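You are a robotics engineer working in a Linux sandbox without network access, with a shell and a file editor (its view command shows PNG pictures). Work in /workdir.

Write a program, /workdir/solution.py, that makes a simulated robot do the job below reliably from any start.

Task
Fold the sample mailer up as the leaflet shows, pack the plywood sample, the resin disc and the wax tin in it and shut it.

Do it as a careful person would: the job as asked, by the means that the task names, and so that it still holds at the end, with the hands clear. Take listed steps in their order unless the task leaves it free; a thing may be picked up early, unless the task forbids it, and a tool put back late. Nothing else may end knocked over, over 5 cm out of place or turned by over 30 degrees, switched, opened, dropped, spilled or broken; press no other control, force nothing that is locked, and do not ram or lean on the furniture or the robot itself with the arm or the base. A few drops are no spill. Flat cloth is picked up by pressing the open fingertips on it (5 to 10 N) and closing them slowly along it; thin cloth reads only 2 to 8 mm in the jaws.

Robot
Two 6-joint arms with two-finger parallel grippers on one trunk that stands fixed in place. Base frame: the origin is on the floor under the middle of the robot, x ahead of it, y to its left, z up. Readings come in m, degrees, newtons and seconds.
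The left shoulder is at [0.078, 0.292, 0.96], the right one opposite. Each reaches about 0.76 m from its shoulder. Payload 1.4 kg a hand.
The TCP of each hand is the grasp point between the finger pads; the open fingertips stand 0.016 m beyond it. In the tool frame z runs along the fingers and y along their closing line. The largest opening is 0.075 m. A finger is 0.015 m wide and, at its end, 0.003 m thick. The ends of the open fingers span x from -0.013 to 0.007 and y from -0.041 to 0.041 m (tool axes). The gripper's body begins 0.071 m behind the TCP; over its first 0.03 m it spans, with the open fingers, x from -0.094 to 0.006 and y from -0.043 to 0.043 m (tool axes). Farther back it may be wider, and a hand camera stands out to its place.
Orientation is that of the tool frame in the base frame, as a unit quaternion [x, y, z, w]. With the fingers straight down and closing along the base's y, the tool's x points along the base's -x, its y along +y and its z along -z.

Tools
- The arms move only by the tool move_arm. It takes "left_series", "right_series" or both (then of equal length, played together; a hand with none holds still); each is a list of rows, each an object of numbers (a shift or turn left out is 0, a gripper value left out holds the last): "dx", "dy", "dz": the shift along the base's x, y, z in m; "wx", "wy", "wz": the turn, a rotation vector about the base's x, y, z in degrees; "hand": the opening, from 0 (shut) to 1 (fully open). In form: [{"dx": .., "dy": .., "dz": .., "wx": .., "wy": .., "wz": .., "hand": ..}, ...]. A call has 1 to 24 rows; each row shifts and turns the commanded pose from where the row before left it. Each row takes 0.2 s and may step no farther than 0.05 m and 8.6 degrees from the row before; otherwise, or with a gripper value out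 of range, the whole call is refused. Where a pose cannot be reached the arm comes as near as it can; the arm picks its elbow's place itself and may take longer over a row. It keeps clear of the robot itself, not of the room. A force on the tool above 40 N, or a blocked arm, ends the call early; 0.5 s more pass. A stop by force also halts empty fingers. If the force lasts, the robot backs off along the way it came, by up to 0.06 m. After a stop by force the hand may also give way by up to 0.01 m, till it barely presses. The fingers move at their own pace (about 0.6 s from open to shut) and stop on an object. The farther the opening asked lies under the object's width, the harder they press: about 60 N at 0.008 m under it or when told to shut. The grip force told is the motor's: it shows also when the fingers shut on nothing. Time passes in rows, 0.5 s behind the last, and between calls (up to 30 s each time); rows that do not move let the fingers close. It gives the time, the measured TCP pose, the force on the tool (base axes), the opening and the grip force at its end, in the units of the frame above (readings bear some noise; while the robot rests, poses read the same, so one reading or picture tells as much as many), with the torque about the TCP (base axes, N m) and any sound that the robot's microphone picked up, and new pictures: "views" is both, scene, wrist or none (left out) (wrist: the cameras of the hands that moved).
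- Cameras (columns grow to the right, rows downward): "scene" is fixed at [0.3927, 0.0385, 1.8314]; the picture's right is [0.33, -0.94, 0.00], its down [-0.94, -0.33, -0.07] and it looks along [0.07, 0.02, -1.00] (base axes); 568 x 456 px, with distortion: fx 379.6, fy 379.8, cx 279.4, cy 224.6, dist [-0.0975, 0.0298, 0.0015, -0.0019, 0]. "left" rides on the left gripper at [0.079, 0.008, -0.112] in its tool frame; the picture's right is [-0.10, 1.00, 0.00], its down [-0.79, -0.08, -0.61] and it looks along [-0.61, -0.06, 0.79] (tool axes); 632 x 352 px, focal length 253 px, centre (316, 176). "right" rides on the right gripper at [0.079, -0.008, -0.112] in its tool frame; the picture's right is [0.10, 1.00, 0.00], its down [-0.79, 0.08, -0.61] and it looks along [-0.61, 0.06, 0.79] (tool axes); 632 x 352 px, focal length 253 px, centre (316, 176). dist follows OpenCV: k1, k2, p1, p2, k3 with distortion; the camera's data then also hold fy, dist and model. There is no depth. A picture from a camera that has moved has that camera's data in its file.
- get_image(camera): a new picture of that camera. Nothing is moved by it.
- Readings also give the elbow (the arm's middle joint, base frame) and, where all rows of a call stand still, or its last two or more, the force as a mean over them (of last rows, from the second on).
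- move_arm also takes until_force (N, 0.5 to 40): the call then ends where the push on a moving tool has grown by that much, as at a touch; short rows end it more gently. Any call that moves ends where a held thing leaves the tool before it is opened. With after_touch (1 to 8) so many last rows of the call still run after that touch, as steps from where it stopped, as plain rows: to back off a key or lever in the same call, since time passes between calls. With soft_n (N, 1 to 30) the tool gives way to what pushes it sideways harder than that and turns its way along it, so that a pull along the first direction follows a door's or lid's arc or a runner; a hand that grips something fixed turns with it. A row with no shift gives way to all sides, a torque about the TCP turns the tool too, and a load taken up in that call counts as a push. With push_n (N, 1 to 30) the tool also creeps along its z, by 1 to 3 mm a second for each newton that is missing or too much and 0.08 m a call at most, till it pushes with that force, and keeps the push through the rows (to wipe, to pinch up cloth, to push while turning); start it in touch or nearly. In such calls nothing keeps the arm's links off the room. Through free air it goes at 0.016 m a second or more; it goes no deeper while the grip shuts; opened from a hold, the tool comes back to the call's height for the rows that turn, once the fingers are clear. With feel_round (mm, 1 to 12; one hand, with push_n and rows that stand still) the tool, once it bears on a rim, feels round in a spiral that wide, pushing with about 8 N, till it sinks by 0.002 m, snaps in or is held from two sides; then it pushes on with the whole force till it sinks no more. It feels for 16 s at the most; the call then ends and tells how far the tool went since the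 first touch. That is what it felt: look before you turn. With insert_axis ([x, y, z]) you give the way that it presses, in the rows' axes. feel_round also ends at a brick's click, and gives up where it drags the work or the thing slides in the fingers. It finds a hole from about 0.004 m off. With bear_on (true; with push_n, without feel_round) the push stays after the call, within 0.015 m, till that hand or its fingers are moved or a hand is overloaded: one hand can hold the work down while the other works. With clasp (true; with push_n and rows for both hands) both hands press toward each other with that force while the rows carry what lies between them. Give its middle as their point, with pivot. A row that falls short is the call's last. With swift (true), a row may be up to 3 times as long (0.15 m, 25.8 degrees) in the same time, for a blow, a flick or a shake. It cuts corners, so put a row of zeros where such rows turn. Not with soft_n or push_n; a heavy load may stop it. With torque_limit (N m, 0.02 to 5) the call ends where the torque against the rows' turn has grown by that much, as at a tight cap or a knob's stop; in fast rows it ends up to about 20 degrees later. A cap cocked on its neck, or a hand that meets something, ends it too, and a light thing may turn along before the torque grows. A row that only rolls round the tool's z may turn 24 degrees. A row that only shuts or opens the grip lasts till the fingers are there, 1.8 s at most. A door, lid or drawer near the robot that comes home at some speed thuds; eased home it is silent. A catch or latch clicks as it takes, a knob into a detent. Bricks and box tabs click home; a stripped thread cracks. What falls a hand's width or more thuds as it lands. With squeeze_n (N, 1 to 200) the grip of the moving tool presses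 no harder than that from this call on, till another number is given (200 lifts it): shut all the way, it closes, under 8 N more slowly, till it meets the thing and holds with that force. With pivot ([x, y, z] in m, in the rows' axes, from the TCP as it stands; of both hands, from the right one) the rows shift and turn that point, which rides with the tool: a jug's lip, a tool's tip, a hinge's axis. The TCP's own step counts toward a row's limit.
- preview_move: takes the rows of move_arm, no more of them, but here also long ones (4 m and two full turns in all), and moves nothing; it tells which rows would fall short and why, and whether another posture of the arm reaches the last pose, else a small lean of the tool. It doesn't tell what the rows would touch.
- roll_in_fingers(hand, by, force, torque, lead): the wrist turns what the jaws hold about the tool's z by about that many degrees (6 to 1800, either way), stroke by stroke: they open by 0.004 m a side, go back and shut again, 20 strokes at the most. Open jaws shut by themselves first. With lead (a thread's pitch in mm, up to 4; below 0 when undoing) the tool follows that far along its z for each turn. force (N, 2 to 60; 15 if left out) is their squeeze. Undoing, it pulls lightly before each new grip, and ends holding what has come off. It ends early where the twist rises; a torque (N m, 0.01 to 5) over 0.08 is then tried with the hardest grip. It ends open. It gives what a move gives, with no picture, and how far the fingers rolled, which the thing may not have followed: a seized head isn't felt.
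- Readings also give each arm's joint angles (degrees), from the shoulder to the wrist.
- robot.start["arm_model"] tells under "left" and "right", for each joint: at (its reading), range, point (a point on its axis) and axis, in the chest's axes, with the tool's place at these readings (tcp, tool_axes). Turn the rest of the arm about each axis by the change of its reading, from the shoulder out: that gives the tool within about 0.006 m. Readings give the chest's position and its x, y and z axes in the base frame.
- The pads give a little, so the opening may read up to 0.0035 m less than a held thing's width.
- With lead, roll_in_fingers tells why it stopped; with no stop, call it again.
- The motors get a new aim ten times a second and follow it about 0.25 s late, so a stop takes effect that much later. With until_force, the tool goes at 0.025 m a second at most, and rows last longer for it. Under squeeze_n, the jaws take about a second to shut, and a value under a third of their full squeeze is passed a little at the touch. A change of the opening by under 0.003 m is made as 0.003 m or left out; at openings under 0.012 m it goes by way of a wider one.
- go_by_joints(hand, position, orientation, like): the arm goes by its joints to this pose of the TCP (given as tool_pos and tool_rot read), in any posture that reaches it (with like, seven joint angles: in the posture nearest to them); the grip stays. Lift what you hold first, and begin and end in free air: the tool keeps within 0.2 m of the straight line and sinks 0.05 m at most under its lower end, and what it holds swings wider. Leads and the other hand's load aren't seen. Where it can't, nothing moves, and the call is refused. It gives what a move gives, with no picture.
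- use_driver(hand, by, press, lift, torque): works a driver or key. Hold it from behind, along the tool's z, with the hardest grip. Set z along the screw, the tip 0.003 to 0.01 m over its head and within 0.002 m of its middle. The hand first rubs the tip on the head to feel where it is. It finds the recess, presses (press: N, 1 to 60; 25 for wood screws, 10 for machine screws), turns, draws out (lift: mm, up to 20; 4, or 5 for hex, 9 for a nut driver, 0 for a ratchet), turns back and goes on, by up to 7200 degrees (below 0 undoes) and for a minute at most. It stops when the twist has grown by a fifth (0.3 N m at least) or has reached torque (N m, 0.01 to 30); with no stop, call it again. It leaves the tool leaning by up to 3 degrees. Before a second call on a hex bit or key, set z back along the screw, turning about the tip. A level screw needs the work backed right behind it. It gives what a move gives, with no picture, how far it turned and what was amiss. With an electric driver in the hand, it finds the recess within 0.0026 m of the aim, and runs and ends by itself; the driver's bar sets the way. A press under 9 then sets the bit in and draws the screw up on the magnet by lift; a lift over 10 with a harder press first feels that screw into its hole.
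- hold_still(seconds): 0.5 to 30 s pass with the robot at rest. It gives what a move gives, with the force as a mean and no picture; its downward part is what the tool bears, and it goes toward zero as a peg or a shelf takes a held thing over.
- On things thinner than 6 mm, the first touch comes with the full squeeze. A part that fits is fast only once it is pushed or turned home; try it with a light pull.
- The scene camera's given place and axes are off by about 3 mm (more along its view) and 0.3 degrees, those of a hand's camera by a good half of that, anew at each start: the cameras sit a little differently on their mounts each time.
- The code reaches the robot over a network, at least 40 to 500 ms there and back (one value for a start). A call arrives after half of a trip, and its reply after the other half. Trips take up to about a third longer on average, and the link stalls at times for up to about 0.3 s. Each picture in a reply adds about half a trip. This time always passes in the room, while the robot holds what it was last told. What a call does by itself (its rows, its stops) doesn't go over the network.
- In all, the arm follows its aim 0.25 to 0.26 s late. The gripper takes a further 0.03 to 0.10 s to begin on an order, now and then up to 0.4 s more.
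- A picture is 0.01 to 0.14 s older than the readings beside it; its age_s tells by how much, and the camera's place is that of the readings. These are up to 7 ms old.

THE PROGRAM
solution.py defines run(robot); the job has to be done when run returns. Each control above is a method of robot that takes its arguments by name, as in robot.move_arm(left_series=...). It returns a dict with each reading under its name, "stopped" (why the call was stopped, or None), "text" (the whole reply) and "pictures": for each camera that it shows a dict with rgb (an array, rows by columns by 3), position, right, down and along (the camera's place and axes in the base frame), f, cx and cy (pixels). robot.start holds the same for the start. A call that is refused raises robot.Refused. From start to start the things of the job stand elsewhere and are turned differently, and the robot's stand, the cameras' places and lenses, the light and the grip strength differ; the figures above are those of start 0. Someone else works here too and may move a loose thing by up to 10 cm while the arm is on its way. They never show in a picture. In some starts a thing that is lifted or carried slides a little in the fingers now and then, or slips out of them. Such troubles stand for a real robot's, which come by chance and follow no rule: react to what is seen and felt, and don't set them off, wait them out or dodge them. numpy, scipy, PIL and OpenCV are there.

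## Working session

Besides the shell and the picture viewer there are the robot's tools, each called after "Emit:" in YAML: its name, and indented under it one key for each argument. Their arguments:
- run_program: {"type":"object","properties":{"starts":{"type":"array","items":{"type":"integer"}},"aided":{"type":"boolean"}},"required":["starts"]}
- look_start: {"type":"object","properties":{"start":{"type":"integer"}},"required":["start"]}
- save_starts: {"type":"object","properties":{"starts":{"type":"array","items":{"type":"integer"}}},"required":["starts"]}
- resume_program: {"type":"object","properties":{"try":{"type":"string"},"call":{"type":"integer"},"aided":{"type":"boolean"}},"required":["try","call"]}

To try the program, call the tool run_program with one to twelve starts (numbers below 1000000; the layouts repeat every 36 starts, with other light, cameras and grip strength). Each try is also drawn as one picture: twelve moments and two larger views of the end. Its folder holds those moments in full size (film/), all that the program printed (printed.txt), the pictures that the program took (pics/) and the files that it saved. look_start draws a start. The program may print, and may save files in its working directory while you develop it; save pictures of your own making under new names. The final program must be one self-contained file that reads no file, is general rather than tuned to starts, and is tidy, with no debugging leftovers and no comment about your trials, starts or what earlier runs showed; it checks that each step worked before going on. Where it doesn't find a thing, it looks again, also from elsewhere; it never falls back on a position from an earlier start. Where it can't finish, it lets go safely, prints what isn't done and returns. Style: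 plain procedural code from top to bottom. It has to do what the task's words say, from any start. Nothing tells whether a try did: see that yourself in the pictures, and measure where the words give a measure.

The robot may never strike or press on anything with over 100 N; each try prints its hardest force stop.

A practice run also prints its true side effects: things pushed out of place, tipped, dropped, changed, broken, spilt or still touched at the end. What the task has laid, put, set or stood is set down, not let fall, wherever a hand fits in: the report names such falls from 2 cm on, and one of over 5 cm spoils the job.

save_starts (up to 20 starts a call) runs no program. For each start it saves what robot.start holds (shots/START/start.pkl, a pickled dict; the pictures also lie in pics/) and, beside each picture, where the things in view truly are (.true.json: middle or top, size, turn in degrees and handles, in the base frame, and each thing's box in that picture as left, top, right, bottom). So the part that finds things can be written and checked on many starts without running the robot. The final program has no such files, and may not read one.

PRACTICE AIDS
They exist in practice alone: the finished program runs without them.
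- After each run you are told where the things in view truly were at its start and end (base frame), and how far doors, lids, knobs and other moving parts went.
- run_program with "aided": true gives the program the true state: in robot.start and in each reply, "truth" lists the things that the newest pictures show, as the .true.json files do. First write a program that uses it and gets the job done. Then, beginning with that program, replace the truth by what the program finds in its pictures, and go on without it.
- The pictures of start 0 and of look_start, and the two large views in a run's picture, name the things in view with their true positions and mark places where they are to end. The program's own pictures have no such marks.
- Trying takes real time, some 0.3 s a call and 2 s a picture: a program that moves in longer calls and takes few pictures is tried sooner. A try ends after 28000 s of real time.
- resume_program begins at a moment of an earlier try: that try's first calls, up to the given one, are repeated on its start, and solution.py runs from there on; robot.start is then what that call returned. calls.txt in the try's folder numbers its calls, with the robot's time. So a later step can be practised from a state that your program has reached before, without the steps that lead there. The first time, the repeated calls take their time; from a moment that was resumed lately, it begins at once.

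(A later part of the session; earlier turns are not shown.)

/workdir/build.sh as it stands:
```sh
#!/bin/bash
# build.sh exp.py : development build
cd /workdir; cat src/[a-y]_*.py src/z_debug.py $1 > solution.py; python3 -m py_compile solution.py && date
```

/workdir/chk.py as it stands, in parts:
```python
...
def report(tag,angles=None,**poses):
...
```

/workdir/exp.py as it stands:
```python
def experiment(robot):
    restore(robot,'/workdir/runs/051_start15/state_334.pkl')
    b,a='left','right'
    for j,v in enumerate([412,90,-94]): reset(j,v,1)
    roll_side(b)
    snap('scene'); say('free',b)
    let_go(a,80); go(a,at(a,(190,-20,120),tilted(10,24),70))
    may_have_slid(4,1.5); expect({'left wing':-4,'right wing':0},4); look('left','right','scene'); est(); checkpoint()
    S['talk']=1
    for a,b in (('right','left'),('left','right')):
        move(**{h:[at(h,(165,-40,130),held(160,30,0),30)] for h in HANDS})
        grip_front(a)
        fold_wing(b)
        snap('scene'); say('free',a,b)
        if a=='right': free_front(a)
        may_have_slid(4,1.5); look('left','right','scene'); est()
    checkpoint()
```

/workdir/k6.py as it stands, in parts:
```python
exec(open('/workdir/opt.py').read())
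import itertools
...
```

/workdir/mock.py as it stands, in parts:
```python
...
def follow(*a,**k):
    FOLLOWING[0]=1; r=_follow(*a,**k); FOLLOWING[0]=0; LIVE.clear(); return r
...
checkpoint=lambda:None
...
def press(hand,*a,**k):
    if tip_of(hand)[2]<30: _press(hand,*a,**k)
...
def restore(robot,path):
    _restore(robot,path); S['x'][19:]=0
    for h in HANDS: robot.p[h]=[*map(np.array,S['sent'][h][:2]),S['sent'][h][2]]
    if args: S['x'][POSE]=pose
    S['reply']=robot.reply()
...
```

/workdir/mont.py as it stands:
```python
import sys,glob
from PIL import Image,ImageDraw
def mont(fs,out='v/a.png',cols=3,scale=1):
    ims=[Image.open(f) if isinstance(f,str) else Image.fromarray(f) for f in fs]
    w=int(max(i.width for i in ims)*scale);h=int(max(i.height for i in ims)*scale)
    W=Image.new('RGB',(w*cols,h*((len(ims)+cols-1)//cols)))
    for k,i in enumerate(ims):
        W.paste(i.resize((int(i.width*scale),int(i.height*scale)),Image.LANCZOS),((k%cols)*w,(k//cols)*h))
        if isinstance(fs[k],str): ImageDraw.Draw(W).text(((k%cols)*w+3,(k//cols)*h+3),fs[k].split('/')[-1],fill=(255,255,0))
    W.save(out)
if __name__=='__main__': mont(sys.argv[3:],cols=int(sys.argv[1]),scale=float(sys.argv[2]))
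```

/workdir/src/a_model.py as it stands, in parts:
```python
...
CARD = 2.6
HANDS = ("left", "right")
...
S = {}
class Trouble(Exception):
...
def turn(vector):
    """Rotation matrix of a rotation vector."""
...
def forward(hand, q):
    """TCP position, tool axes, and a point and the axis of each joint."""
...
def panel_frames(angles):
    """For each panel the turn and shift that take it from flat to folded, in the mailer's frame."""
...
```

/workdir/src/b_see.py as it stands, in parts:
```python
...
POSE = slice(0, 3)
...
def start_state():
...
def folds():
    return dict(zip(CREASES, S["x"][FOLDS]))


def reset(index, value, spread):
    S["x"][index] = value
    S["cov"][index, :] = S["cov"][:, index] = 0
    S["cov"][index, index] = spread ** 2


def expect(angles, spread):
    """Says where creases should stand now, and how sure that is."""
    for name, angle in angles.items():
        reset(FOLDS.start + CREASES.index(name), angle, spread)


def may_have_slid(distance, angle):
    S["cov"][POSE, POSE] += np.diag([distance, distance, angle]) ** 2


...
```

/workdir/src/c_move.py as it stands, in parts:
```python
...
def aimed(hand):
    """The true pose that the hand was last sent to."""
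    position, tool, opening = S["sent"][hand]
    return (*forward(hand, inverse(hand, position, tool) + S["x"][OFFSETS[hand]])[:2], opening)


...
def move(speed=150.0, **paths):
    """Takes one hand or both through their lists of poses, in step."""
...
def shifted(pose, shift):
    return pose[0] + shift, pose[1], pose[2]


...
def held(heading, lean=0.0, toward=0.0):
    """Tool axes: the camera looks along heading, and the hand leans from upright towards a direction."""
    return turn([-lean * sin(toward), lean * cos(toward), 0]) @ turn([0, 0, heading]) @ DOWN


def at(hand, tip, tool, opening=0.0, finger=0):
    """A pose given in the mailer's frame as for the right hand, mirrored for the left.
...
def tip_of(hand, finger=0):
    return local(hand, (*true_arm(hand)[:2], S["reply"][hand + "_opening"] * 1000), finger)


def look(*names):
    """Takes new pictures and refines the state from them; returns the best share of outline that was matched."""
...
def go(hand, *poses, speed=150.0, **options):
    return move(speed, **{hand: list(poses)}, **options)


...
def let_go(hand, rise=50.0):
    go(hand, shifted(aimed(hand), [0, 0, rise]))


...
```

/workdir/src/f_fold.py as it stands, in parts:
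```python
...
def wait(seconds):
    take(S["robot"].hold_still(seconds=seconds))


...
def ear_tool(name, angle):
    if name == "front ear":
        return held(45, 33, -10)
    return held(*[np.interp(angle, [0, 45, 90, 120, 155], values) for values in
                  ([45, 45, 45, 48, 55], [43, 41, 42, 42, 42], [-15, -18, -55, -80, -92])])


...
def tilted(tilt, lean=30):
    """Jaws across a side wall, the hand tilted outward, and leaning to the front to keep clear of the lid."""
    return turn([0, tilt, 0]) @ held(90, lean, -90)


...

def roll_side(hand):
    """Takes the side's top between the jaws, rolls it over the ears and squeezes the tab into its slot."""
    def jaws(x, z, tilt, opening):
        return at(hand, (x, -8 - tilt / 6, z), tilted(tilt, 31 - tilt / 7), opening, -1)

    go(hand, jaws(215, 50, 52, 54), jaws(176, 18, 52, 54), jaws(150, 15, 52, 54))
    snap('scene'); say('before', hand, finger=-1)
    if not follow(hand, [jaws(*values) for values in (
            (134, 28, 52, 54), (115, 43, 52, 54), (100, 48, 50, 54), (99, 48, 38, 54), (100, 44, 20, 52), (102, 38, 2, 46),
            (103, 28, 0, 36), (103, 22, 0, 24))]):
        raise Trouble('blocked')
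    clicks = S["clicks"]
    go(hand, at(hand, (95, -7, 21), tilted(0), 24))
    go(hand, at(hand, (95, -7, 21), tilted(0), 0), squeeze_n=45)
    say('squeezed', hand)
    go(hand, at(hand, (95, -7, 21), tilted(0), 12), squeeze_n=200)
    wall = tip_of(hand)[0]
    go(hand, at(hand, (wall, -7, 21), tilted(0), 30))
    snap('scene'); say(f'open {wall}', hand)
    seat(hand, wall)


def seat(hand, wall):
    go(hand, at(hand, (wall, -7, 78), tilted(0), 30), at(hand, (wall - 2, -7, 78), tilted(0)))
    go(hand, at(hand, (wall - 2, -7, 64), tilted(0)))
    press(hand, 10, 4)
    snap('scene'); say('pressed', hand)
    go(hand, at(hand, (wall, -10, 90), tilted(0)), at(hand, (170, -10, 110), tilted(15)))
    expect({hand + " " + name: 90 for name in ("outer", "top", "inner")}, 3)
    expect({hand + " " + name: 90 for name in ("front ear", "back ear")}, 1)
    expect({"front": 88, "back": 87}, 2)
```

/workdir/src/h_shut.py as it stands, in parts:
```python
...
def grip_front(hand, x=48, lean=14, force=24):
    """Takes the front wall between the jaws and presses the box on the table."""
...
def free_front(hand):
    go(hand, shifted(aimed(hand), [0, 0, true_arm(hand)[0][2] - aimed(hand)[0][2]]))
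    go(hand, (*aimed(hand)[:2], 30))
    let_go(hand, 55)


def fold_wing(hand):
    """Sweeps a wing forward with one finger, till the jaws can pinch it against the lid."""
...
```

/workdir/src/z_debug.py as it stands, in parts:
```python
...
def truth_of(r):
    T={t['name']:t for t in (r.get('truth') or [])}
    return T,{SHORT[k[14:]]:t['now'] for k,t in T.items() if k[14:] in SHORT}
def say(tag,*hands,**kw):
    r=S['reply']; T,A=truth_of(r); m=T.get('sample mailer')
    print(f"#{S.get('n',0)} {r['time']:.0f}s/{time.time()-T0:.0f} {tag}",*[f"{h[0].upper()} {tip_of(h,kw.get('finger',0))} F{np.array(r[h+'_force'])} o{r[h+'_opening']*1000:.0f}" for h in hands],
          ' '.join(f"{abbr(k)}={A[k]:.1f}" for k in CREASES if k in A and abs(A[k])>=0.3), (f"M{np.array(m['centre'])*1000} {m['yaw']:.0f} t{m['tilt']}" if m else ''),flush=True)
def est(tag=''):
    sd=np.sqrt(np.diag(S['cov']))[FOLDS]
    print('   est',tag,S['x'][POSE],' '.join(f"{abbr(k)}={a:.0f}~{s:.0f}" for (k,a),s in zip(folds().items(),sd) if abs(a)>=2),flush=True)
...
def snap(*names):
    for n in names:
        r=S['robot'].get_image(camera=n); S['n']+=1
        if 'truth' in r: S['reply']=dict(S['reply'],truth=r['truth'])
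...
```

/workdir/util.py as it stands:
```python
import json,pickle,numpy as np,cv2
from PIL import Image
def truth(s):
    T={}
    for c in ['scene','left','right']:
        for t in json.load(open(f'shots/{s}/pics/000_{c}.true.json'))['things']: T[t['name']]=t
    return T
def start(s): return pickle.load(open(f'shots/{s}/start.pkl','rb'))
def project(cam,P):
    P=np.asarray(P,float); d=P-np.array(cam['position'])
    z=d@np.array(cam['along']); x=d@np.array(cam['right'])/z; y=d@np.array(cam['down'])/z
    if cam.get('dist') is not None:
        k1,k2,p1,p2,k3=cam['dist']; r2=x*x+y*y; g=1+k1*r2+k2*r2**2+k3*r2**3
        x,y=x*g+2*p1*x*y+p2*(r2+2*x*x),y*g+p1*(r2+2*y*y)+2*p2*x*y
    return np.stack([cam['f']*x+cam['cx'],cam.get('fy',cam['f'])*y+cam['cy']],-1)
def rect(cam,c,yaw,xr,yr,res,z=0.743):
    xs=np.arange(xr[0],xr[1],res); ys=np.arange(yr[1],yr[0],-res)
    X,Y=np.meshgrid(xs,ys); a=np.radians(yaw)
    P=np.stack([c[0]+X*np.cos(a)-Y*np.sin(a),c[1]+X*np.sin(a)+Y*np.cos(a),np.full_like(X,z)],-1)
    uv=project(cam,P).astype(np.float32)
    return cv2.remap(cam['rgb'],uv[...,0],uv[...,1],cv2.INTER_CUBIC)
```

```bash
cd /workdir
cat dev.py; cat > k7.py <<'E'
exec(open('/workdir/opt.py').read())
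start_state()
BOX={'front':88,'back':88,**{h+' '+n:90 for h in HANDS for n in('front ear','back ear','outer','top','inner')},'left wing':96,'right wing':96}
def wrench(lid,flap,lean,x=58,a=24,op=3):
    A=dict(BOX,lid=lid,flap=flap); r,s=panel_frames(A)['flap']
    return at('right',r@[x,194.3+a,1.3]+s,turn([lid+flap-2,0,0])@held(180,lean,0),op),A
for P in ((325,0,-90),(410,0,-90),(410,80,-90),(440,0,-90)):
    S['x'][POSE]=P
    hold=at('left',(48,-47.5,38),held(180,14,0))
    for lean in (30,45,60):
        for lid,flap in ((0,0),(-20,75),(-20,90),(-20,110)):
            p,A=wrench(lid,flap,lean); report(f'{P} lean{lean} {lid} {flap}',None,right=p,left=hold)
E
python3 k7.py
```

```text
import glob,pickle,sys,os,time
from PIL import Image
exec(''.join(open(f).read() for f in sorted(glob.glob('/workdir/src/[a-y]_*.py'))))
np.set_printoptions(precision=1,suppress=True,linewidth=220)
from mont import mont
import util
from fit0 import true_pose
def overlay(name,pic,k=1):
    cam=camera(name,pic); im=pic['rgb'].copy(); m=robot_mask(name,cam); im[m]=im[m]*0.7+np.array([0,0,50])
    im=cv2.resize(im,None,fx=k,fy=k,interpolation=cv2.INTER_CUBIC)
    for u in outline(cam)[1]: cv2.circle(im,tuple(np.round((u+.5)*k-.5).astype(int)),1,(0,255,255),-1)
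    return im
(325, 0, -90) lean30 0 0: R m37(j4) L m55(j3) hands 28 yawmotor-finger
(325, 0, -90) lean30 -20 75: R m27(j3) L m55(j3) hands -7 yawmotor-body
(325, 0, -90) lean30 -20 90: R m17(j3) chest39fore L m55(j3) hands 1 body-body
(325, 0, -90) lean30 -20 110: R m-25(j4) chest-7fore L m55(j3) hands 0 body-body
(325, 0, -90) lean45 0 0: R m47(j5) L m55(j3) hands 43 yawmotor-finger
(325, 0, -90) lean45 -20 75: R m21(j3) L m55(j3) hands 24 yawmotor-body
(325, 0, -90) lean45 -20 90: R m12(j3) chest35fore L m55(j3) hands 29 yawmotor-body
(325, 0, -90) lean45 -20 110: R m-32(j4) chest2fore L m55(j3) hands 27 body-body
(325, 0, -90) lean60 0 0: R m32(j5) L m55(j3) hands 55 yawmotor-finger
(325, 0, -90) lean60 -20 75: R m19(j3) L m55(j3) hands 51 yawmotor-finger
(325, 0, -90) lean60 -20 90: R m7(j4) chest43fore L m55(j3) hands 52 body-finger
(325, 0, -90) lean60 -20 110: R m-31(j4) chest23fore L m55(j3) hands 49 body-finger
(410, 0, -90) lean30 0 0: R m25(j4) L m54(j4) hands 28 yawmotor-finger
(410, 0, -90) lean30 -20 75: R m42(j3) L m54(j4) hands 3 yawmotor-body
(410, 0, -90) lean30 -20 90: R m32(j4) L m54(j4) hands 1 body-body
(410, 0, -90) lean30 -20 110: R m-11(j4) L m54(j4) hands 0 body-body
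(410, 0, -90) lean45 0 0: R m38(j4) L m54(j4) hands 44 yawmotor-finger
(410, 0, -90) lean45 -20 75: R m38(j3) L m54(j4) hands 33 yawmotor-body
(410, 0, -90) lean45 -20 90: R m25(j4) L m54(j4) hands 30 body-body
(410, 0, -90) lean45 -20 110: R m-13(j4) L m54(j4) hands 27 body-body
(410, 0, -90) lean60 0 0: R m31(j5) L m54(j4) hands 57 yawmotor-finger
(410, 0, -90) lean60 -20 75: R m38(j3) L m54(j4) hands 57 yawmotor-finger
(410, 0, -90) lean60 -20 90: R m20(j4) L m54(j4) hands 52 body-finger
(410, 0, -90) lean60 -20 110: R m-11(j4) L m54(j4) hands 49 body-finger
(410, 80, -90) lean30 0 0: R m21(j4) L m57(j4) hands 33 yawmotor-finger
(410, 80, -90) lean30 -20 75: R m53(j6) L m57(j4) hands 14 yawmotor-body
(410, 80, -90) lean30 -20 90: R m39(j4) L m57(j4) hands 1 body-body
(410, 80, -90) lean30 -20 110: R m1(j4) L m57(j4) hands 0 body-body
(410, 80, -90) lean45 0 0: R m42(j4) L m57(j4) hands 49 yawmotor-finger
(410, 80, -90) lean45 -20 75: R m48(j3) L m57(j4) hands 43 body-body
(410, 80, -90) lean45 -20 90: R m29(j4) L m57(j4) hands 30 body-body
(410, 80, -90) lean45 -20 110: R m-3(j4) L m57(j4) hands 27 body-body
(410, 80, -90) lean60 0 0: R m36(j5) L m57(j4) hands 62 yawmotor-finger
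(410, 80, -90) lean60 -20 75: R m44(j4) L m57(j4) hands 58 body-finger
(410, 80, -90) lean60 -20 90: R m23(j4) L m57(j4) hands 52 body-finger
(410, 80, -90) lean60 -20 110: R m-4(j4) L m57(j4) hands 49 body-finger
(440, 0, -90) lean30 0 0: R m18(j4) L m50(j4) hands 29 yawmotor-finger
(440, 0, -90) lean30 -20 75: R m47(j6) L m50(j4) hands 6 yawmotor-body
(440, 0, -90) lean30 -20 90: R m34(j4) L m50(j4) hands 1 body-body
(440, 0, -90) lean30 -20 110: R m-6(j4) L m50(j4) hands 0 body-body
(440, 0, -90) lean45 0 0: R m32(j4) L m50(j4) hands 45 yawmotor-finger
(440, 0, -90) lean45 -20 75: R m44(j6) L m50(j4) hands 36 yawmotor-body
(440, 0, -90) lean45 -20 90: R m28(j4) L m50(j4) hands 30 body-body
(440, 0, -90) lean45 -20 110: R m-8(j4) L m50(j4) hands 27 body-body
(440, 0, -90) lean60 0 0: R m30(j5) L m50(j4) hands 58 yawmotor-finger
(440, 0, -90) lean60 -20 75: R m43(j6) L m50(j4) hands 58 body-finger
(440, 0, -90) lean60 -20 90: R m25(j4) L m50(j4) hands 52 body-finger
(440, 0, -90) lean60 -20 110: R m-5(j4) L m50(j4) hands 49 body-finger
```

```bash
cd /workdir && python3 - <<'E'
p='src/f_fold.py'; s=open(p).read()
a=s.index('def roll_side'); b=s.index('def seat')
s=s[:a]+'''def roll_side(hand):
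    """Takes the side's top between the jaws, rolls it over the ears and squeezes the tab into its slot."""
    def jaws(x, z, tilt, opening):
        return at(hand, (x, np.interp(z, [10, 38], [0, -8]) if tilt < 10 else -8 - tilt / 6, z),
                  tilted(tilt, 32 - tilt / 7), opening, -1)

    def across(x, opening):
        return at(hand, (x, 0, 11), tilted(0, 32), opening)

    go(hand, jaws(215, 50, 52, 54), jaws(176, 18, 52, 54), jaws(150, 15, 52, 54))
    snap('scene'); say('before', hand, finger=-1)
    if not follow(hand, [jaws(*values) for values in (
            (134, 28, 52, 54), (115, 43, 52, 54), (100, 48, 50, 54), (99, 48, 38, 54), (100, 44, 20, 52),
            (102, 38, 2, 48), (103, 24, 0, 44), (103, 11, 0, 40))]):
        raise Trouble('blocked')
    go(hand, across(89, 30))
    snap('scene'); say('narrowed', hand)
    go(hand, across(89, 0), squeeze_n=200)
    snap('scene'); say('squeezed', hand)
    go(hand, across(89, 12))
    go(hand, across(95, 12))
    wall = tip_of(hand)[0]
    go(hand, across(wall, 30))
    snap('scene'); say(f'open {wall}', hand)
    seat(hand, wall)


'''+s[b:]
open(p,'w').write(s)
E
cat >> src/h_shut.py <<'E'


def on_lid(panel, y, lid, flap, x=0.0, depth=0.0):
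    """Where a point of the lid or the flap is at these angles; depth counts from the outer face inward."""
    r, shift = panel_frames({"back": 88, "lid": lid, "flap": flap})[panel]
    return r @ [x, y, depth] + shift


def bend_flap(hand):
    """Grips the flap by its corner and turns it forward, while the lid is kept from coming along."""
    def grip(lid, flap, opening=0.0, out=0.0):
        tip = on_lid("flap", 219 + 0.5 * out, lid, flap, 58 + 0.87 * out, CARD / 2)
        return at(hand, tip, turn([lid + flap - 2, 0, 0]) @ held(180, 58, 0), opening)

    lid = folds()["lid"]
    go(hand, at(hand, (150, 20, 190), held(165, 50, 0), 40), grip(lid, 0, 40, 50), grip(lid, 0, 40))
    go(hand, grip(lid, 0))
    say('flap gripped', hand)
    follow(hand, [grip(*angles) for angles in ((-4, 20), (-10, 42), (-15, 62), (-19, 82))])
    wait(3)
    snap('scene'); say('flap bent', hand)
    go(hand, grip(-12, 64), grip(-4, 48))
    go(hand, grip(-4, 48, 24))
    go(hand, grip(-4, 48, 24, 60))
    expect({"lid": -3, "flap": 47}, 6)


def shut_lid(hand):
    """Pinches the flap's crease between the fingertips, leads the flap in behind the front wall and presses."""
    def pinch(lid, flap, reach, opening, gap=0.0):
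        tip = on_lid("flap", 194.3 + reach, lid, flap, 0, -gap)
        return at(hand, tip, turn([max(0, lid + flap / 2 - 90), 0, 0]) @ held(180, 15, 0), opening, 1)

    def push(lid, lean, opening):
        return at(hand, on_lid("lid", 168, lid, 90), turn([lean, 0, 0]) @ held(180, 15, 0), opening, -1)

    lid, flap = folds()["lid"], folds()["flap"]
    go(hand, at(hand, (100, 20, 215), held(170, 30, 0), 44), pinch(lid, flap, 34, 44, 20))
    follow(hand, [pinch(*values) for values in ((lid, flap, 34, 44), (5, 65, 34, 44), (12, 85, 33, 44), (22, 105, 31, 42),
                                                (34, 118, 28, 34), (46, 120, 27, 31), (57, 120, 26, 30), (66, 115, 26, 31))])
    go(hand, push(68, 15, 38), push(74, -5, 40))
    snap('scene'); say('in', hand)
    go(hand, push(82, -10, 40), push(88, -10, 40), speed=60)
    snap('scene'); say('down', hand)
    press(hand, 15, 4)
    wait(3)
    snap('scene'); say('pressed', hand)
    let_go(hand, 60)
E
cat > exp.py <<'E'


def experiment(robot):
    restore(robot,'/workdir/runs/051_start15/state_334.pkl')
    b,a='left','right'
    for j,v in enumerate([412,90,-94]): reset(j,v,1)
    S['talk']=1
    roll_side(b)
    S['talk']=0
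    snap('scene'); say('free',b)
    if truth_of(S['reply'])[1].get('left outer',90)<80: return
    let_go(a,80); go(a,at(a,(190,-20,120),tilted(10,24),70))
    may_have_slid(4,1.5); expect({'left wing':-4,'right wing':0},4); look('left','right','scene'); est(); checkpoint()
    for a,b in (('right','left'),('left','right')):
        move(**{h:[at(h,(165,-40,130),held(160,30,0),30)] for h in HANDS})
        grip_front(a)
        fold_wing(b)
        snap('scene'); say('free',a,b)
        if a=='right': free_front(a)
        may_have_slid(4,1.5); look('left','right','scene'); est()
    checkpoint(); S['talk']=1
    bend_flap(b)
    free_front(a); go(a,at(a,(190,-40,130),held(150,30,0),60))
    may_have_slid(4,1.5); look('left','right','scene'); snap('scene'); say('flap free'); est(); checkpoint()
    shut_lid(b)
    snap('scene'); say('free',b); wait(10); snap('scene','left'); say('later',b)
E
./build.sh exp.py && python3 mock.py | cut -c1-250
```

```text
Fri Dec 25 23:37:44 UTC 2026
  WARN ['experiment:1013', 'fold_wing:877'] {'l j4': 5}
  WARN ['experiment:1021', 'shut_lid:924'] {'r j3': -2}
  WARN ['shut_lid:925', 'follow:631'] {'r j3': -2}
  WARN ['shut_lid:925', 'follow:631'] {'r j3': -2}
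  WARN ['shut_lid:925', 'follow:631'] {'r j3': -2}
  WARN ['shut_lid:925', 'follow:631'] {'r j3': -2}
  WARN ['shut_lid:925', 'follow:631'] {'r j3': -2}
  WARN ['shut_lid:934', 'let_go:622'] {'r j3': -2}
mock ok, sim time 117
```

```bash
cd /workdir && sed -i 's/@ held(180, 15, 0), opening/@ held(180, 33, 0), opening/; s/tip = on_lid("flap", 194.3 + reach, lid, flap, 0, -gap)/tip = on_lid("flap", 194.3 + reach, lid, flap, 15, -gap - 2)/; s/on_lid("lid", 168, lid, 90)/on_lid("lid", 168, lid, 90, 15, -3)/' src/h_shut.py && ./build.sh exp.py && python3 mock.py | cut -c1-250
```

```text
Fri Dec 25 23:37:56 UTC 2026
  WARN ['experiment:1013', 'fold_wing:877'] {'l j4': 5}
  WARN ['experiment:1021', 'shut_lid:924'] {'r j3': -2}
mock ok, sim time 121
```

```bash
cd /workdir && sed -i 's/@ held(180, 33, 0), opening/@ held(180, 38, 0), opening/; s/(100, 20, 215), held(170, 30, 0), 44), pinch(lid, flap, 34, 44, 20)/(110, 45, 210), held(170, 42, 0), 44), pinch(lid, flap, 34, 44, 15)/' src/h_shut.py && ./build.sh exp.py && python3 mock.py | cut -c1-250
```

```text
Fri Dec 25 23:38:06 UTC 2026
  WARN ['experiment:1013', 'fold_wing:877'] {'l j4': 5}
mock ok, sim time 121
```

Emit:
resume_program:
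  try: "051_start15"
  call: 334
  aided: true

```text
start 15: the program ran to its end; ended at 564 s after 139 calls; force stops 0; side effects: sample box lid is still touched; sample box flap is still touched; picture: runs/053_start15/film.png
truly, at the start (base frame, m): sample mailer middle [0.393, 0.075, 0.741], turned -89.0 degrees; plywood sample middle [0.452, -0.227, 0.749], turned -45.0 degrees; sample mailer inside top [0.397, 0.075, 0.743], turned -89.0 degrees; resin disc middle [0.531, -0.104, 0.748], turned 92.0 degrees; wax tin middle [0.273, 0.337, 0.749], turned 83.0 degrees; sample mailer right front ear middle [0.32, -0.041, 0.741], turned to -0.0 degrees (shut 90.0, open 0.0); sample mailer left front ear middle [0.318, 0.189, 0.741], turned to -0.0 degrees (shut 90.0, open 0.0); sample mailer left outer wall middle [0.392, 0.202, 0.741], turned to -0.0 degrees (shut 90.0, open 0.0); sample mailer right outer wall middle [0.394, -0.053, 0.741], turned to -0.0 degrees (shut 90.0, open 0.0); sample mailer right wall top middle [0.395, -0.085, 0.741], turned to -0.0 degrees (shut 90.0, open 0.0); sample mailer left wall top middle [0.392, 0.235, 0.741], turned to -0.0 degrees (shut 90.0, open 0.0); sample mailer right inner wall middle [0.395, -0.116, 0.741], turned to -0.0 degrees (shut 90.0, open 0.0); sample mailer front wall middle [0.318, 0.074, 0.741], turned to 0.0 degrees (shut 90.0, open 0.0); sample mailer left inner wall middle [0.391, 0.266, 0.741], turned to -0.0 degrees (shut 90.0, open 0.0); sample mailer left back ear middle [0.466, 0.191, 0.741], turned to 0.0 degrees (shut 90.0, open 0.0); sample mailer back wall middle [0.469, 0.076, 0.741], turned to -0.0 degrees (shut 90.0, open 0.0)
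truly, at the end (base frame, m): sample mailer middle [0.339, 0.081, 0.773], turned -95.0 degrees; plywood sample middle [0.452, -0.227, 0.749], turned -45.0 degrees; sample mailer inside top [0.343, 0.081, 0.774], turned -95.0 degrees; resin disc middle [0.531, -0.104, 0.748], turned 92.0 degrees; wax tin middle [0.273, 0.337, 0.749], turned 83.0 degrees; sample mailer lid middle [0.391, 0.081, 0.872], turned to 1.9 degrees (shut 90.0, open 0.0); sample mailer tuck flap middle [0.376, 0.084, 0.898], turned to 139.3 degrees (shut 90.0, open 0.0); sample mailer right lid wing middle [0.363, -0.001, 0.876], turned to 96.2 degrees (shut 90.0, open 0.0); sample mailer back wall middle [0.387, 0.078, 0.799], turned to 90.5 degrees (shut 90.0, open 0.0); sample mailer right wall top middle [0.336, -0.012, 0.835], turned to 94.9 degrees (shut 90.0, open 0.0); sample mailer left lid wing middle [0.378, 0.167, 0.869], turned to 96.7 degrees (shut 90.0, open 0.0); sample mailer left wall top middle [0.354, 0.215, 0.816], turned to 58.0 degrees (shut 90.0, open 0.0); sample mailer front wall middle [0.295, 0.086, 0.806], turned to 90.0 degrees (shut 90.0, open 0.0); sample mailer right inner wall middle [0.334, -0.009, 0.806], turned to 84.4 degrees (shut 90.0, open 0.0); sample mailer right outer wall middle [0.333, -0.016, 0.807], turned to 89.5 degrees (shut 90.0, open 0.0); sample mailer right front ear middle [0.307, -0.01, 0.807], turned to 89.4 degrees (shut 90.0, open 0.0)
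truly, parts that move: sample mailer right front ear turns from 90 (shut) to 0 (open) degrees: -0 at the start, -0 to 89.4 on the way, 89.4 at the end; sample mailer left front ear turns from 90 (shut) to 0 (open) degrees: -0 at the start, -0 to 90 on the way, 88.7 at the end; sample mailer left outer wall turns from 90 (shut) to 0 (open) degrees: -0 at the start, -0 to 90.4 on the way, 53.4 at the end; sample mailer right outer wall turns from 90 (shut) to 0 (open) degrees: -0 at the start, -0 to 89.6 on the way, 89.5 at the end; sample mailer right wall top turns from 90 (shut) to 0 (open) degrees: -0 at the start, -0 to 94.9 on the way, 94.9 at the end; sample mailer left wall top turns from 90 (shut) to 0 (open) degrees: -0 at the start, -0 to 106.7 on the way, 58 at the end; sample mailer right inner wall turns from 90 (shut) to 0 (open) degrees: -0 at the start, -0 to 84.5 on the way, 84.4 at the end; sample mailer front wall turns from 90 (shut) to 0 (open) degrees: 0 at the start, 0 to 90.7 on the way, 90 at the end
4.7 LI=96.7 RW=97.5 RO=89.5 RT=94.9 RI=84.4 M[408.  90. 742.] -95 t0
   est  [407.4  93.  -93.9] front=89~0 back=89~0 flap=38~1 LFE=90~1 LBE=90~1 LW=98~2 LO=89~0 LT=89~3 LI=90~3 RFE=90~1 RBE=90~1 RW=96~3 RO=88~0 RT=89~3 RI=90~3
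   checkpoint 449
#452 537s/294 miss [-0.   1.   1.8] lead [0. 0. 0.] R [ 16.   54.7 176.4] F[7.9 4.8 3.5] o44 back=89.4 lid=3.1 flap=41.1 LFE=89.3 LW=96.6 LO=89.2 LT=74.8 LI=96.5 RBE=89.4 RW=97.5 RT=94.9 M[408.  90. 742.] -95 t0
#454 538s/297 miss [-1.9 -0.7 -2.8] lead [-0.   0.8  1.5] R [ 14.   37.6 167.6] F[ 0.4 -2.2  2.5] o44 back=91.3 lid=9.4 flap=45.9 LFE=88.7 LW=96.6 LO=82.1 LT=67.6 LI=57.0 RBE=89.4 RW=97.5 RT=94.9 M[408.  90. 742.] -95 t1
#456 540s/299 miss [-3.6 -2.1 -4.8] lead [-1.6  0.2 -0.8] R [ 12.3  25.6 153.1] F[5.9 1.1 6.6] o44 front=90.0 back=91.4 lid=17.1 flap=68.8 LW=97.1 LO=53.4 LT=54.5 LI=65.5 RW=97.5 RT=94.9 RI=84.4 M[408.  90. 741.] -95 t0
#458 541s/302 miss [ 2.2 -4.6 -2.7] lead [-4.4 -1.5 -4.6] R [ 10.1   9.2 131.6] F[-0.6 -0.5  7.2] o41 front=90.0 back=91.3 lid=16.2 flap=105.1 LW=97.0 LT=53.6 LI=66.7 RW=97.5 RO=89.5 RT=94.9 RI=84.4 M[409.  90. 741.] -95 t0
#460 542s/305 miss [-11.   -5.3  -4.9] lead [-2.6 -5.2 -6.8] R [  8.3  12.5 119.2] F[3.5 1.5 8.3] o32 front=90.0 back=91.3 lid=16.4 flap=130.4 LW=96.8 LT=53.6 RBE=89.4 RW=96.3 RO=89.5 RT=94.9 RI=84.4 M[408.  91. 741.] -95 t0
#462 544s/309 miss [-7.5 -3.6 -9.9] lead [-11.4  -9.4  -7. ] R [ 10.1  -1.3 114. ] F[3.9 3.  5.3] o31 front=90.0 back=91.4 lid=17.3 flap=140.2 LW=96.8 LT=50.0 RBE=89.4 RW=96.3 RO=89.5 RT=94.9 RI=84.4 M[396.  90. 743.] -97 t2
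#464 546s/313 in R [  5.8 -12.   92.8] F[-2.2 -3.3  6.4] o38 front=90.0 back=91.3 lid=6.0 flap=138.7 LW=96.7 LT=57.9 RBE=89.4 RW=96.2 RO=89.6 RT=94.9 RI=84.4 M[372.  95. 741.] -94 t0
#466 547s/317 down R [  5.1 -10.9  90.3] F[-1.9 -6.5 25.6] o38 front=90.0 back=91.3 lid=3.9 flap=138.9 LW=96.7 LT=57.9 RBE=89.4 RW=96.2 RO=89.5 RT=94.9 RI=84.4 M[372.  95. 742.] -94 t1
#468 551s/325 pressed R [  4.8 -10.9  90.4] F[-1.1 -5.3 25.5] o38 front=90.0 back=91.2 lid=4.0 flap=138.9 LW=96.7 LT=58.0 RBE=89.4 RW=96.2 RO=89.5 RT=94.9 RI=84.4 M[372.  95. 742.] -94 t1
#470 553s/329 free R [ 17.6 -30.9 126.1] F[ 0.  -0.1 -3.2] o38 front=90.0 back=91.0 lid=1.9 flap=139.3 LW=96.7 LT=58.0 RBE=89.4 RW=96.2 RO=89.5 RT=94.9 RI=84.4 M[339.  81. 772.] -95 t6
#473 564s/351 later R [ 17.3 -30.6 126.9] F[ 0.5  0.2 -1.1] o38 front=90.0 back=90.5 lid=1.9 flap=139.3 LW=96.7 LT=58.0 RFE=89.4 RW=96.2 RO=89.5 RT=94.9 RI=84.4 M[339.  81. 773.] -95 t5
```

```bash
cd /workdir && sed -E 's/R[FB]E=[^ ]* //g; s/R[OTI]=[^ ]* //g; s/front=[^ ]* //' runs/053_start15/printed.txt | head -40 | cut -c1-215
```

```text
#336 417s/9 before L [149.5 -17.3  13.8] F[ 3.4  2.6 -1. ] o54 LFE=87.6 LBE=84.5 LO=52.3 LT=106.7 LI=4.7 M[412.  90. 741.] -94 t0
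#338 418s/14 miss [ 0.8 -2.   2.1] lead [0. 0. 0.] L [119.3 -17.6  47.2] F[ 2.   1.9 -2.2] o54 LFE=87.6 LBE=83.6 LO=47.4 LT=99.9 LI=4.5 M[412.  90. 741.] -94 t0
#340 419s/18 miss [ 0.2 -2.7  1.5] lead [ 0.7 -1.6  1.7] L [101.3 -17.   62.5] F[ 3.9  1.9 -4.1] o54 LFE=87.6 LBE=86.9 LO=69.2 LT=79.0 LI=3.9 M[412.  90. 741.] -94 t0
#342 420s/22 miss [-0.2 -1.7 -0.5] lead [ 0.8 -3.8  2.9] L [ 84.6 -16.2  69. ] F[ 2.6  3.3 -3.2] o54 LFE=90.0 LBE=90.0 LO=90.4 LT=78.7 LI=3.8 M[412.  90. 741.] -94 t0
#344 422s/26 miss [ 0.  -1.2 -0.3] lead [ 0.7 -5.1  2.5] L [ 79.2 -14.4  64.7] F[2.1 4.1 0.5] o54 LFE=90.0 LBE=90.0 LO=90.4 LT=78.7 LI=3.8 M[412.  90. 741.] -94 t0
#346 423s/31 miss [ 1.   1.9 -1.4] lead [ 0.7 -6.1  2.3] L [ 73.8 -12.2  54.3] F[-3.6  2.8  0. ] o54 LFE=89.7 LBE=89.7 LO=90.3 LT=89.6 LI=4.3 M[412.  90. 741.] -94 t0
#348 425s/36 miss [-0.4  3.7 -2.4] lead [ 1.5 -4.6  1.1] L [74.4 -7.4 41.2] F[-0.5  1.1  1.2] o48 LFE=90.0 LBE=90.0 LO=90.4 LT=99.9 LI=20.1 M[412.  90. 741.] -94 t0
#350 427s/41 miss [-1.8  3.8 -1. ] lead [ 1.2 -1.7 -0.8] L [77.2 -1.9 25.1] F[-1.7  0.2  3.3] o44 back=88.2 LFE=90.0 LBE=90.0 LO=90.4 LT=99.8 LI=38.6 M[412.  90. 741.] -94 t0
#352 428s/46 miss [-1.1  0.7  0.6] lead [-0.3  1.4 -1.6] L [82.3  0.9 10.5] F[-0.7 -0.9  1.5] o40 back=88.2 LFE=89.9 LBE=89.9 LO=90.4 LT=99.6 LI=52.1 M[412.  91. 741.] -94 t0
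   !! 353 ['stopped in row 1 (left hand): the held thing left the tool; the commanded pose is now the measured one']
#354 430s/51 narrowed L [85.1  1.2 10.7] F[-0.1 -0.2  2.2] o29 back=88.2 LFE=89.3 LBE=89.3 LO=89.3 LT=98.3 LI=61.5 M[412.  91. 741.] -94 t0
#356 431s/55 squeezed L [91.9  1.2 10.6] F[-0.4  0.9 -0.7] o9 back=88.2 LFE=89.8 LBE=89.8 LO=90.4 LT=69.9 LI=110.3 M[413.  90. 742.] -94 t0
#360 435s/65 open 94.60580863856418 L [94.5  1.3 10.8] F[-1.1  0.1  0.6] o31 back=88.2 LFE=89.4 LBE=89.4 LO=89.8 LT=69.5 LI=109.1 M[413.  90. 741.] -94 t0
#364 439s/75 pressed L [94.9 -6.4 66.2] F[-3.1  2.  10.8] o0 LFE=89.4 LBE=89.4 LW=-3.8 LO=89.8 LT=69.6 LI=108.9 M[413.  90. 741.] -94 t0
#366 441s/80 free L [173.  -10.5 110.7] F[-4.   0.  -0.1] o0 back=88.2 lid=-1.3 LW=-3.8 LO=89.8 LT=69.6 M[413.  90. 741.] -94 t0
   est  [412.9  92.  -93.7] back=88~1 LFE=90~1 LBE=90~1 LW=-3~1 LO=89~1 LT=90~3 LI=90~3 RI=90~3
   checkpoint 371
#381 457s/108 front gripped R [ 49.7 -46.7  33.8] F[-0.3  1.1 22.7] o2 back=88.3 lid=-1.1 LW=-3.8 LT=70.0 M[409.  90. 742.] -95 t0
#382 460s/114 behind L [116.6  81.7 111.4] F[ 7.7  2.  -0.6] o0 back=88.3 lid=-1.1 LBE=89.4 LW=-3.8 LT=70.0 M[410.  90. 742.] -95 t0
#392 474s/146 pinched L [ 60.4  45.9 110.7] F[1.1 0.4 0.1] o10 lid=-0.4 flap=1.3 LBE=89.4 LW=167.6 LT=70.4 M[410.  90. 742.] -95 t0
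#395 477s/156 free R [ 49.3 -46.3  33.8] F[-1.9 -2.3 20.8] o2 L [163.6   1.1 130.3] F[ 5.   1.8 -0.1] o54 back=88.6 lid=-0.7 LW=96.7 LT=70.4 M[410.  90. 742.] -95 t0
   est  [408.9  92.6 -93.8] back=88~0 LFE=90~1 LBE=90~1 LW=97~7 LO=89~1 LT=90~3 LI=90~3 RI=90~3
#409 491s/185 front gripped L [ 50.3 -49.1  34.8] F[-2.   1.9 24.2] o2 back=88.6 lid=-0.5 LFE=89.4 LBE=89.4 LW=96.7 LO=89.6 LT=70.4 LI=105.6 M[408.  90. 742.] -94 t0
#410 493s/193 behind R [118.1  79.9 108.8] F[4.6 0.5 0.8] o0 back=88.6 LFE=89.4 LBE=89.4 LW=96.7 LO=89.6 LT=70.4 LI=105.5 M[408.  90. 742.] -94 t0
#420 506s/229 pinched R [ 57.8  44.4 108.5] F[-1.7 -0.2  0.2] o10 lid=1.7 flap=0.4 LFE=89.4 LBE=89.4 LW=96.7 LO=89.5 LT=71.4 LI=103.0 RW=168.7 M[408.  90. 742.] -95 t0
#423 510s/237 free L [ 49.9 -48.4  34.7] F[-2.1  3.  25.6] o2 R [163.8  -1.6 127.6] F[ 4.4  1.1 -1.1] o54 back=89.7 lid=0.3 LFE=89.4 LBE=89.4 LW=96.7 LO=89.4 LT=71.8 LI=102.2 RW=97.5 M[408.  90. 742.] -95 t0
   est  [404.3  91.2 -93.9] back=89~0 LFE=90~1 LBE=90~1 LW=99~7 LO=89~0 LT=89~3 LI=90~3 RW=98~8 RI=90~3
   checkpoint 426
#428 514s/249 flap gripped R [ 57.7  54.5 170.6] F[ 0.3 -0.4  1.4] o2 back=89.8 lid=0.8 flap=-2.7 LW=96.7 LO=89.4 LT=72.3 LI=101.1 RW=97.5 M[408.  90. 742.] -95 t0
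#430 515s/253 miss [ 5.9 -0.6  3. ] lead [0. 0. 0.] R [ 57.8  45.8 169.5] F[3.5 2.2 2. ] o2 back=89.8 lid=3.3 flap=9.6 LW=96.7 LO=89.3 LT=72.5 LI=100.7 RW=97.5 M[408.  89. 741.] -95 t0
#432 516s/258 miss [1.1 1.  1.7] lead [ 4.7 -0.5  2.4] R [ 59.1  53.6 166.6] F[0.8 2.3 3.3] o2 back=86.5 lid=0.9 flap=30.4 LW=96.7 LO=89.3 LT=72.8 LI=100.2 RW=97.5 M[408.  89. 741.] -95 t0
#434 518s/262 miss [-2.9  0.9  1.2] lead [5.6 0.3 3.7] R [ 58.7  60.2 161.3] F[-5.8 -2.2  4.6] o2 back=84.7 lid=-3.7 flap=52.5 LW=96.7 LO=89.3 LT=73.0 LI=99.8 RW=97.5 M[408.  89. 741.] -95 t0
#436 520s/266 miss [-1.4  0.4 -0.4] lead [3.2 1.  4.7] R [ 58.4  60.6 155.4] F[-2.3  1.   4. ] o2 back=84.6 lid=-6.3 flap=72.5 LW=96.7 LO=89.3 LT=73.2 LI=99.4 RW=97.5 M[408.  89. 741.] -94 t0
#438 523s/273 flap bent R [ 57.6  59.8 155.9] F[-1.7 -1.2  1.2] o2 back=84.6 lid=-6.1 flap=72.4 LW=96.7 LO=89.2 LT=73.8 LI=98.3 RW=97.5 M[408.  89. 741.] -94 t0
#449 532s/290 flap free flap=38.8 LFE=89.3 LW=96.7 LO=89.2 LT=74.7 LI=96.7 RW=97.5 M[408.  90. 742.] -95 t0
   est  [407.4  93.  -93.9] back=89~0 flap=38~1 LFE=90~1 LBE=90~1 LW=98~2 LO=89~0 LT=89~3 LI=90~3 RW=96~3 RI=90~3
   checkpoint 449
#452 537s/294 miss [-0.   1.   1.8] lead [0. 0. 0.] R [ 16.   54.7 176.4] F[7.9 4.8 3.5] o44 back=89.4 lid=3.1 flap=41.1 LFE=89.3 LW=96.6 LO=89.2 LT=74.8 LI=96.5 RW=97.5 M[408.  90. 742.] -95 t0
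#454 538s/297 miss [-1.9 -0.7 -2.8] lead [-0.   0.8  1.5] R [ 14.   37.6 167.6] F[ 0.4 -2.2  2.5] o44 back=91.3 lid=9.4 flap=45.9 LFE=88.7 LW=96.6 LO=82.1 LT=67.6 LI=57.0 RW=97.5 M[408.  90. 742.] -95 t1
#456 540s/299 miss [-3.6 -2.1 -4.8] lead [-1.6  0.2 -0.8] R [ 12.3  25.6 153.1] F[5.9 1.1 6.6] o44 back=91.4 lid=17.1 flap=68.8 LW=97.1 LO=53.4 LT=54.5 LI=65.5 RW=97.5 M[408.  90. 741.] -95 t0
```

View /workdir/runs/053_start15/film.png

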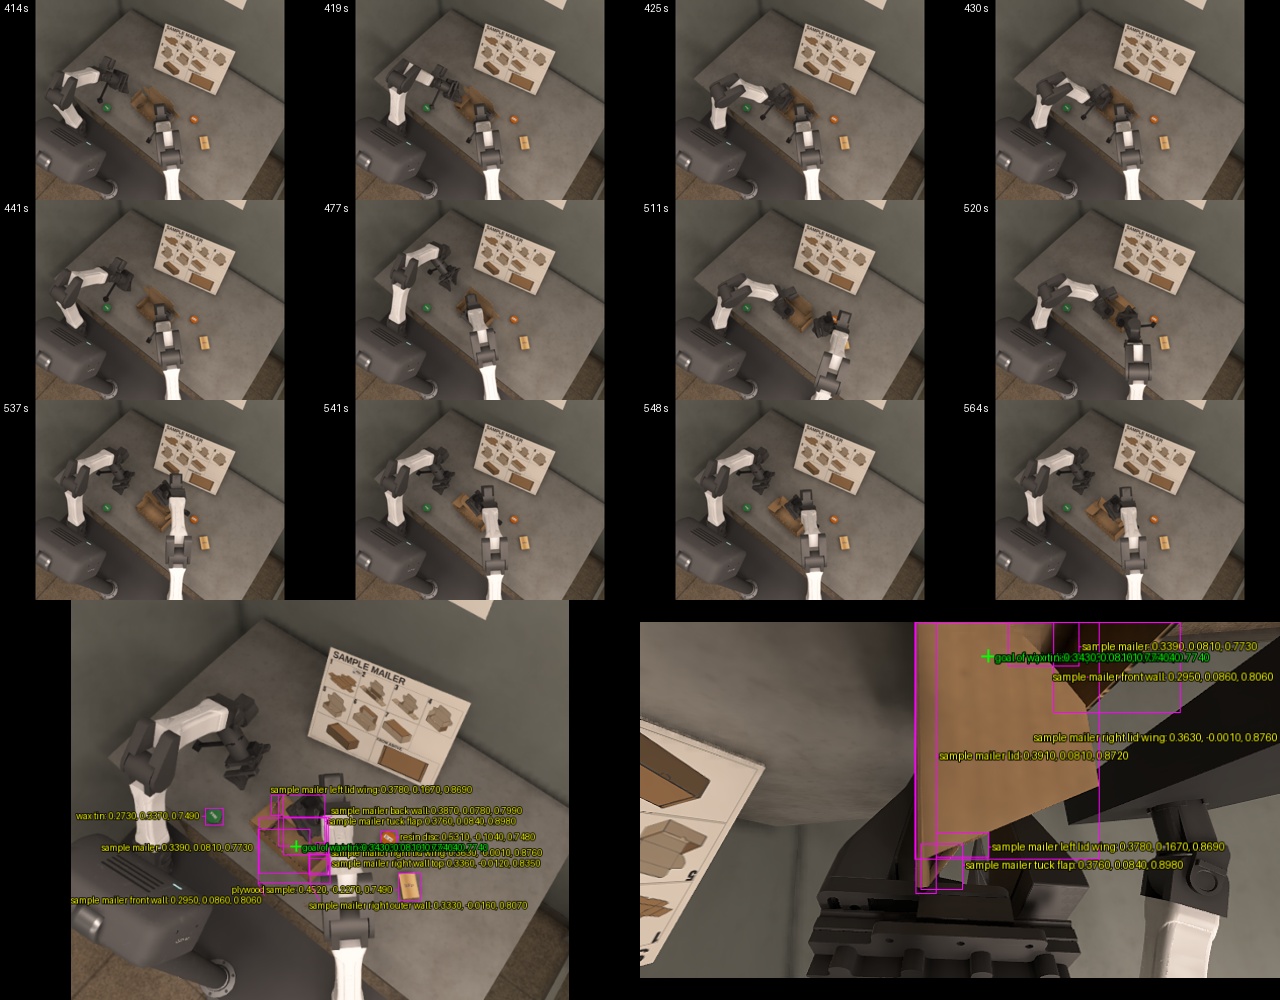

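```bash
cd /workdir
python3 - <<'E'
p='src/f_fold.py'; s=open(p).read()
s=s.replace('''    def across(x, opening):
        return at(hand, (x, 0, 11), tilted(0, 32), opening)
''','''    def across(x, opening, z=12):
        return at(hand, (x, 0, z), tilted(0, 32), opening)
''')
s=s.replace("(103, 11, 0, 40)","(103, 12, 0, 40)")
s=s.replace('''    go(hand, across(89, 12))
    go(hand, across(95, 12))
    wall = tip_of(hand)[0]
    go(hand, across(wall, 30))
''','''    go(hand, across(94, 0), squeeze_n=10)
    snap('scene'); say('eased', hand)
    go(hand, across(94, 0, 8), speed=20)
    snap('scene'); say('dragged', hand)
    wall = tip_of(hand)[0]
    go(hand, across(wall, 30), squeeze_n=200)
''')
open(p,'w').write(s)
p='src/h_shut.py'; s=open(p).read()
s=s.replace('''    r, shift = panel_frames({"back": 88, "lid"''','''    r, shift = panel_frames({"back": np.interp(lid, [-6, 0, 9], [85, 89, 91]), "lid"''')
s=s.replace("((-4, 20), (-10, 42), (-15, 62), (-19, 82))","((-3, 20), (-7, 42), (-11, 62), (-14, 82))")
a=s.index('def shut_lid')
s=s[:a]+'''def shut_lid(hand):
    """Pinches the flap's crease between the fingertips, leads the flap in behind the front wall and presses."""
    def tool(pitch):
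        return turn([pitch, 0, 0]) @ held(180, 8, 0)

    def pinch(lid, flap, pitch, opening, sink=0.0):
        tip = on_lid("flap", 194.3 + 22, lid, flap, 5)
        return at(hand, tip - [0, 0, sink], tool(pitch), opening, 1)

    def push(lid, pitch, opening):
        return at(hand, on_lid("lid", 172, lid, 90, 5), tool(pitch), opening, -1)

    lid, flap = folds()["lid"], folds()["flap"]
    go(hand, at(hand, (110, 45, 200), held(170, 30, 0), 26), pinch(lid, flap, 0, 26, -25), pinch(lid, flap, 0, 26, -3))
    for values in ((7, 52, 0, 26, 1), (13, 70, -4, 26, 2), (14, 95, -8, 26, 3), (15, 122, -10, 24, 3), (25, 122, -3, 24, 4),
                   (35, 122, 7, 24, 4), (45, 122, 17, 24, 4), (55, 122, 26, 24, 4), (64, 120, 30, 24, 4), (72, 115, 30, 26, 4)):
        go(hand, pinch(*values), speed=80)
        snap('scene'); say(f'{values}', hand)
    go(hand, push(74, 15, 32), push(78, -5, 34))
    snap('scene'); say('in', hand)
    go(hand, push(84, -10, 34), push(88, -10, 34), speed=60)
    snap('scene'); say('down', hand)
    press(hand, 15, 4)
    wait(3)
    snap('scene'); say('pressed', hand)
    go(hand, shifted((*aimed(hand)[:2], 60), [0, 0, 60]))
'''
open(p,'w').write(s)
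s=open('exp.py').read()
s=s.replace("    S['talk']=1\n    roll_side(b)\n    S['talk']=0\n","    roll_side(b)\n").replace("get('left outer',90)<80","get('left top',90)<85")
s=s.replace("    shut_lid(b)\n","    go(b,at(b,(190,-40,130),held(150,30,0),60)); b=a\n    shut_lid(b)\n").replace("checkpoint(); S['talk']=1","checkpoint()")
open('exp.py','w').write(s)
E
./build.sh exp.py && python3 mock.py | cut -c1-250
```

```text
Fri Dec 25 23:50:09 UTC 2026
  WARN ['experiment:1018', 'fold_wing:879'] {'l j4': 5}
  WARN ['experiment:1027', 'shut_lid:929'] {'l j4': 3}
  WARN ['experiment:1027', 'shut_lid:932'] {'l j4': 10}
mock ok, sim time 130
```

```bash
cd /workdir && sed -i 's/pinch(lid, flap, 0, 26, -25), pinch/pinch(lid, flap, 5, 26, -22), pinch/; s/(110, 45, 200), held(170, 30, 0), 26/(110, 40, 200), held(170, 30, -25), 26/' src/h_shut.py && ./build.sh exp.py && python3 mock.py | cut -c1-250
```

```text
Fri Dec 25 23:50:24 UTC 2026
  WARN ['experiment:1018', 'fold_wing:879'] {'l j4': 5}
  WARN ['experiment:1027', 'shut_lid:929'] {'l j4': 9}
  WARN ['experiment:1027', 'shut_lid:932'] {'l j4': 10}
mock ok, sim time 130
```

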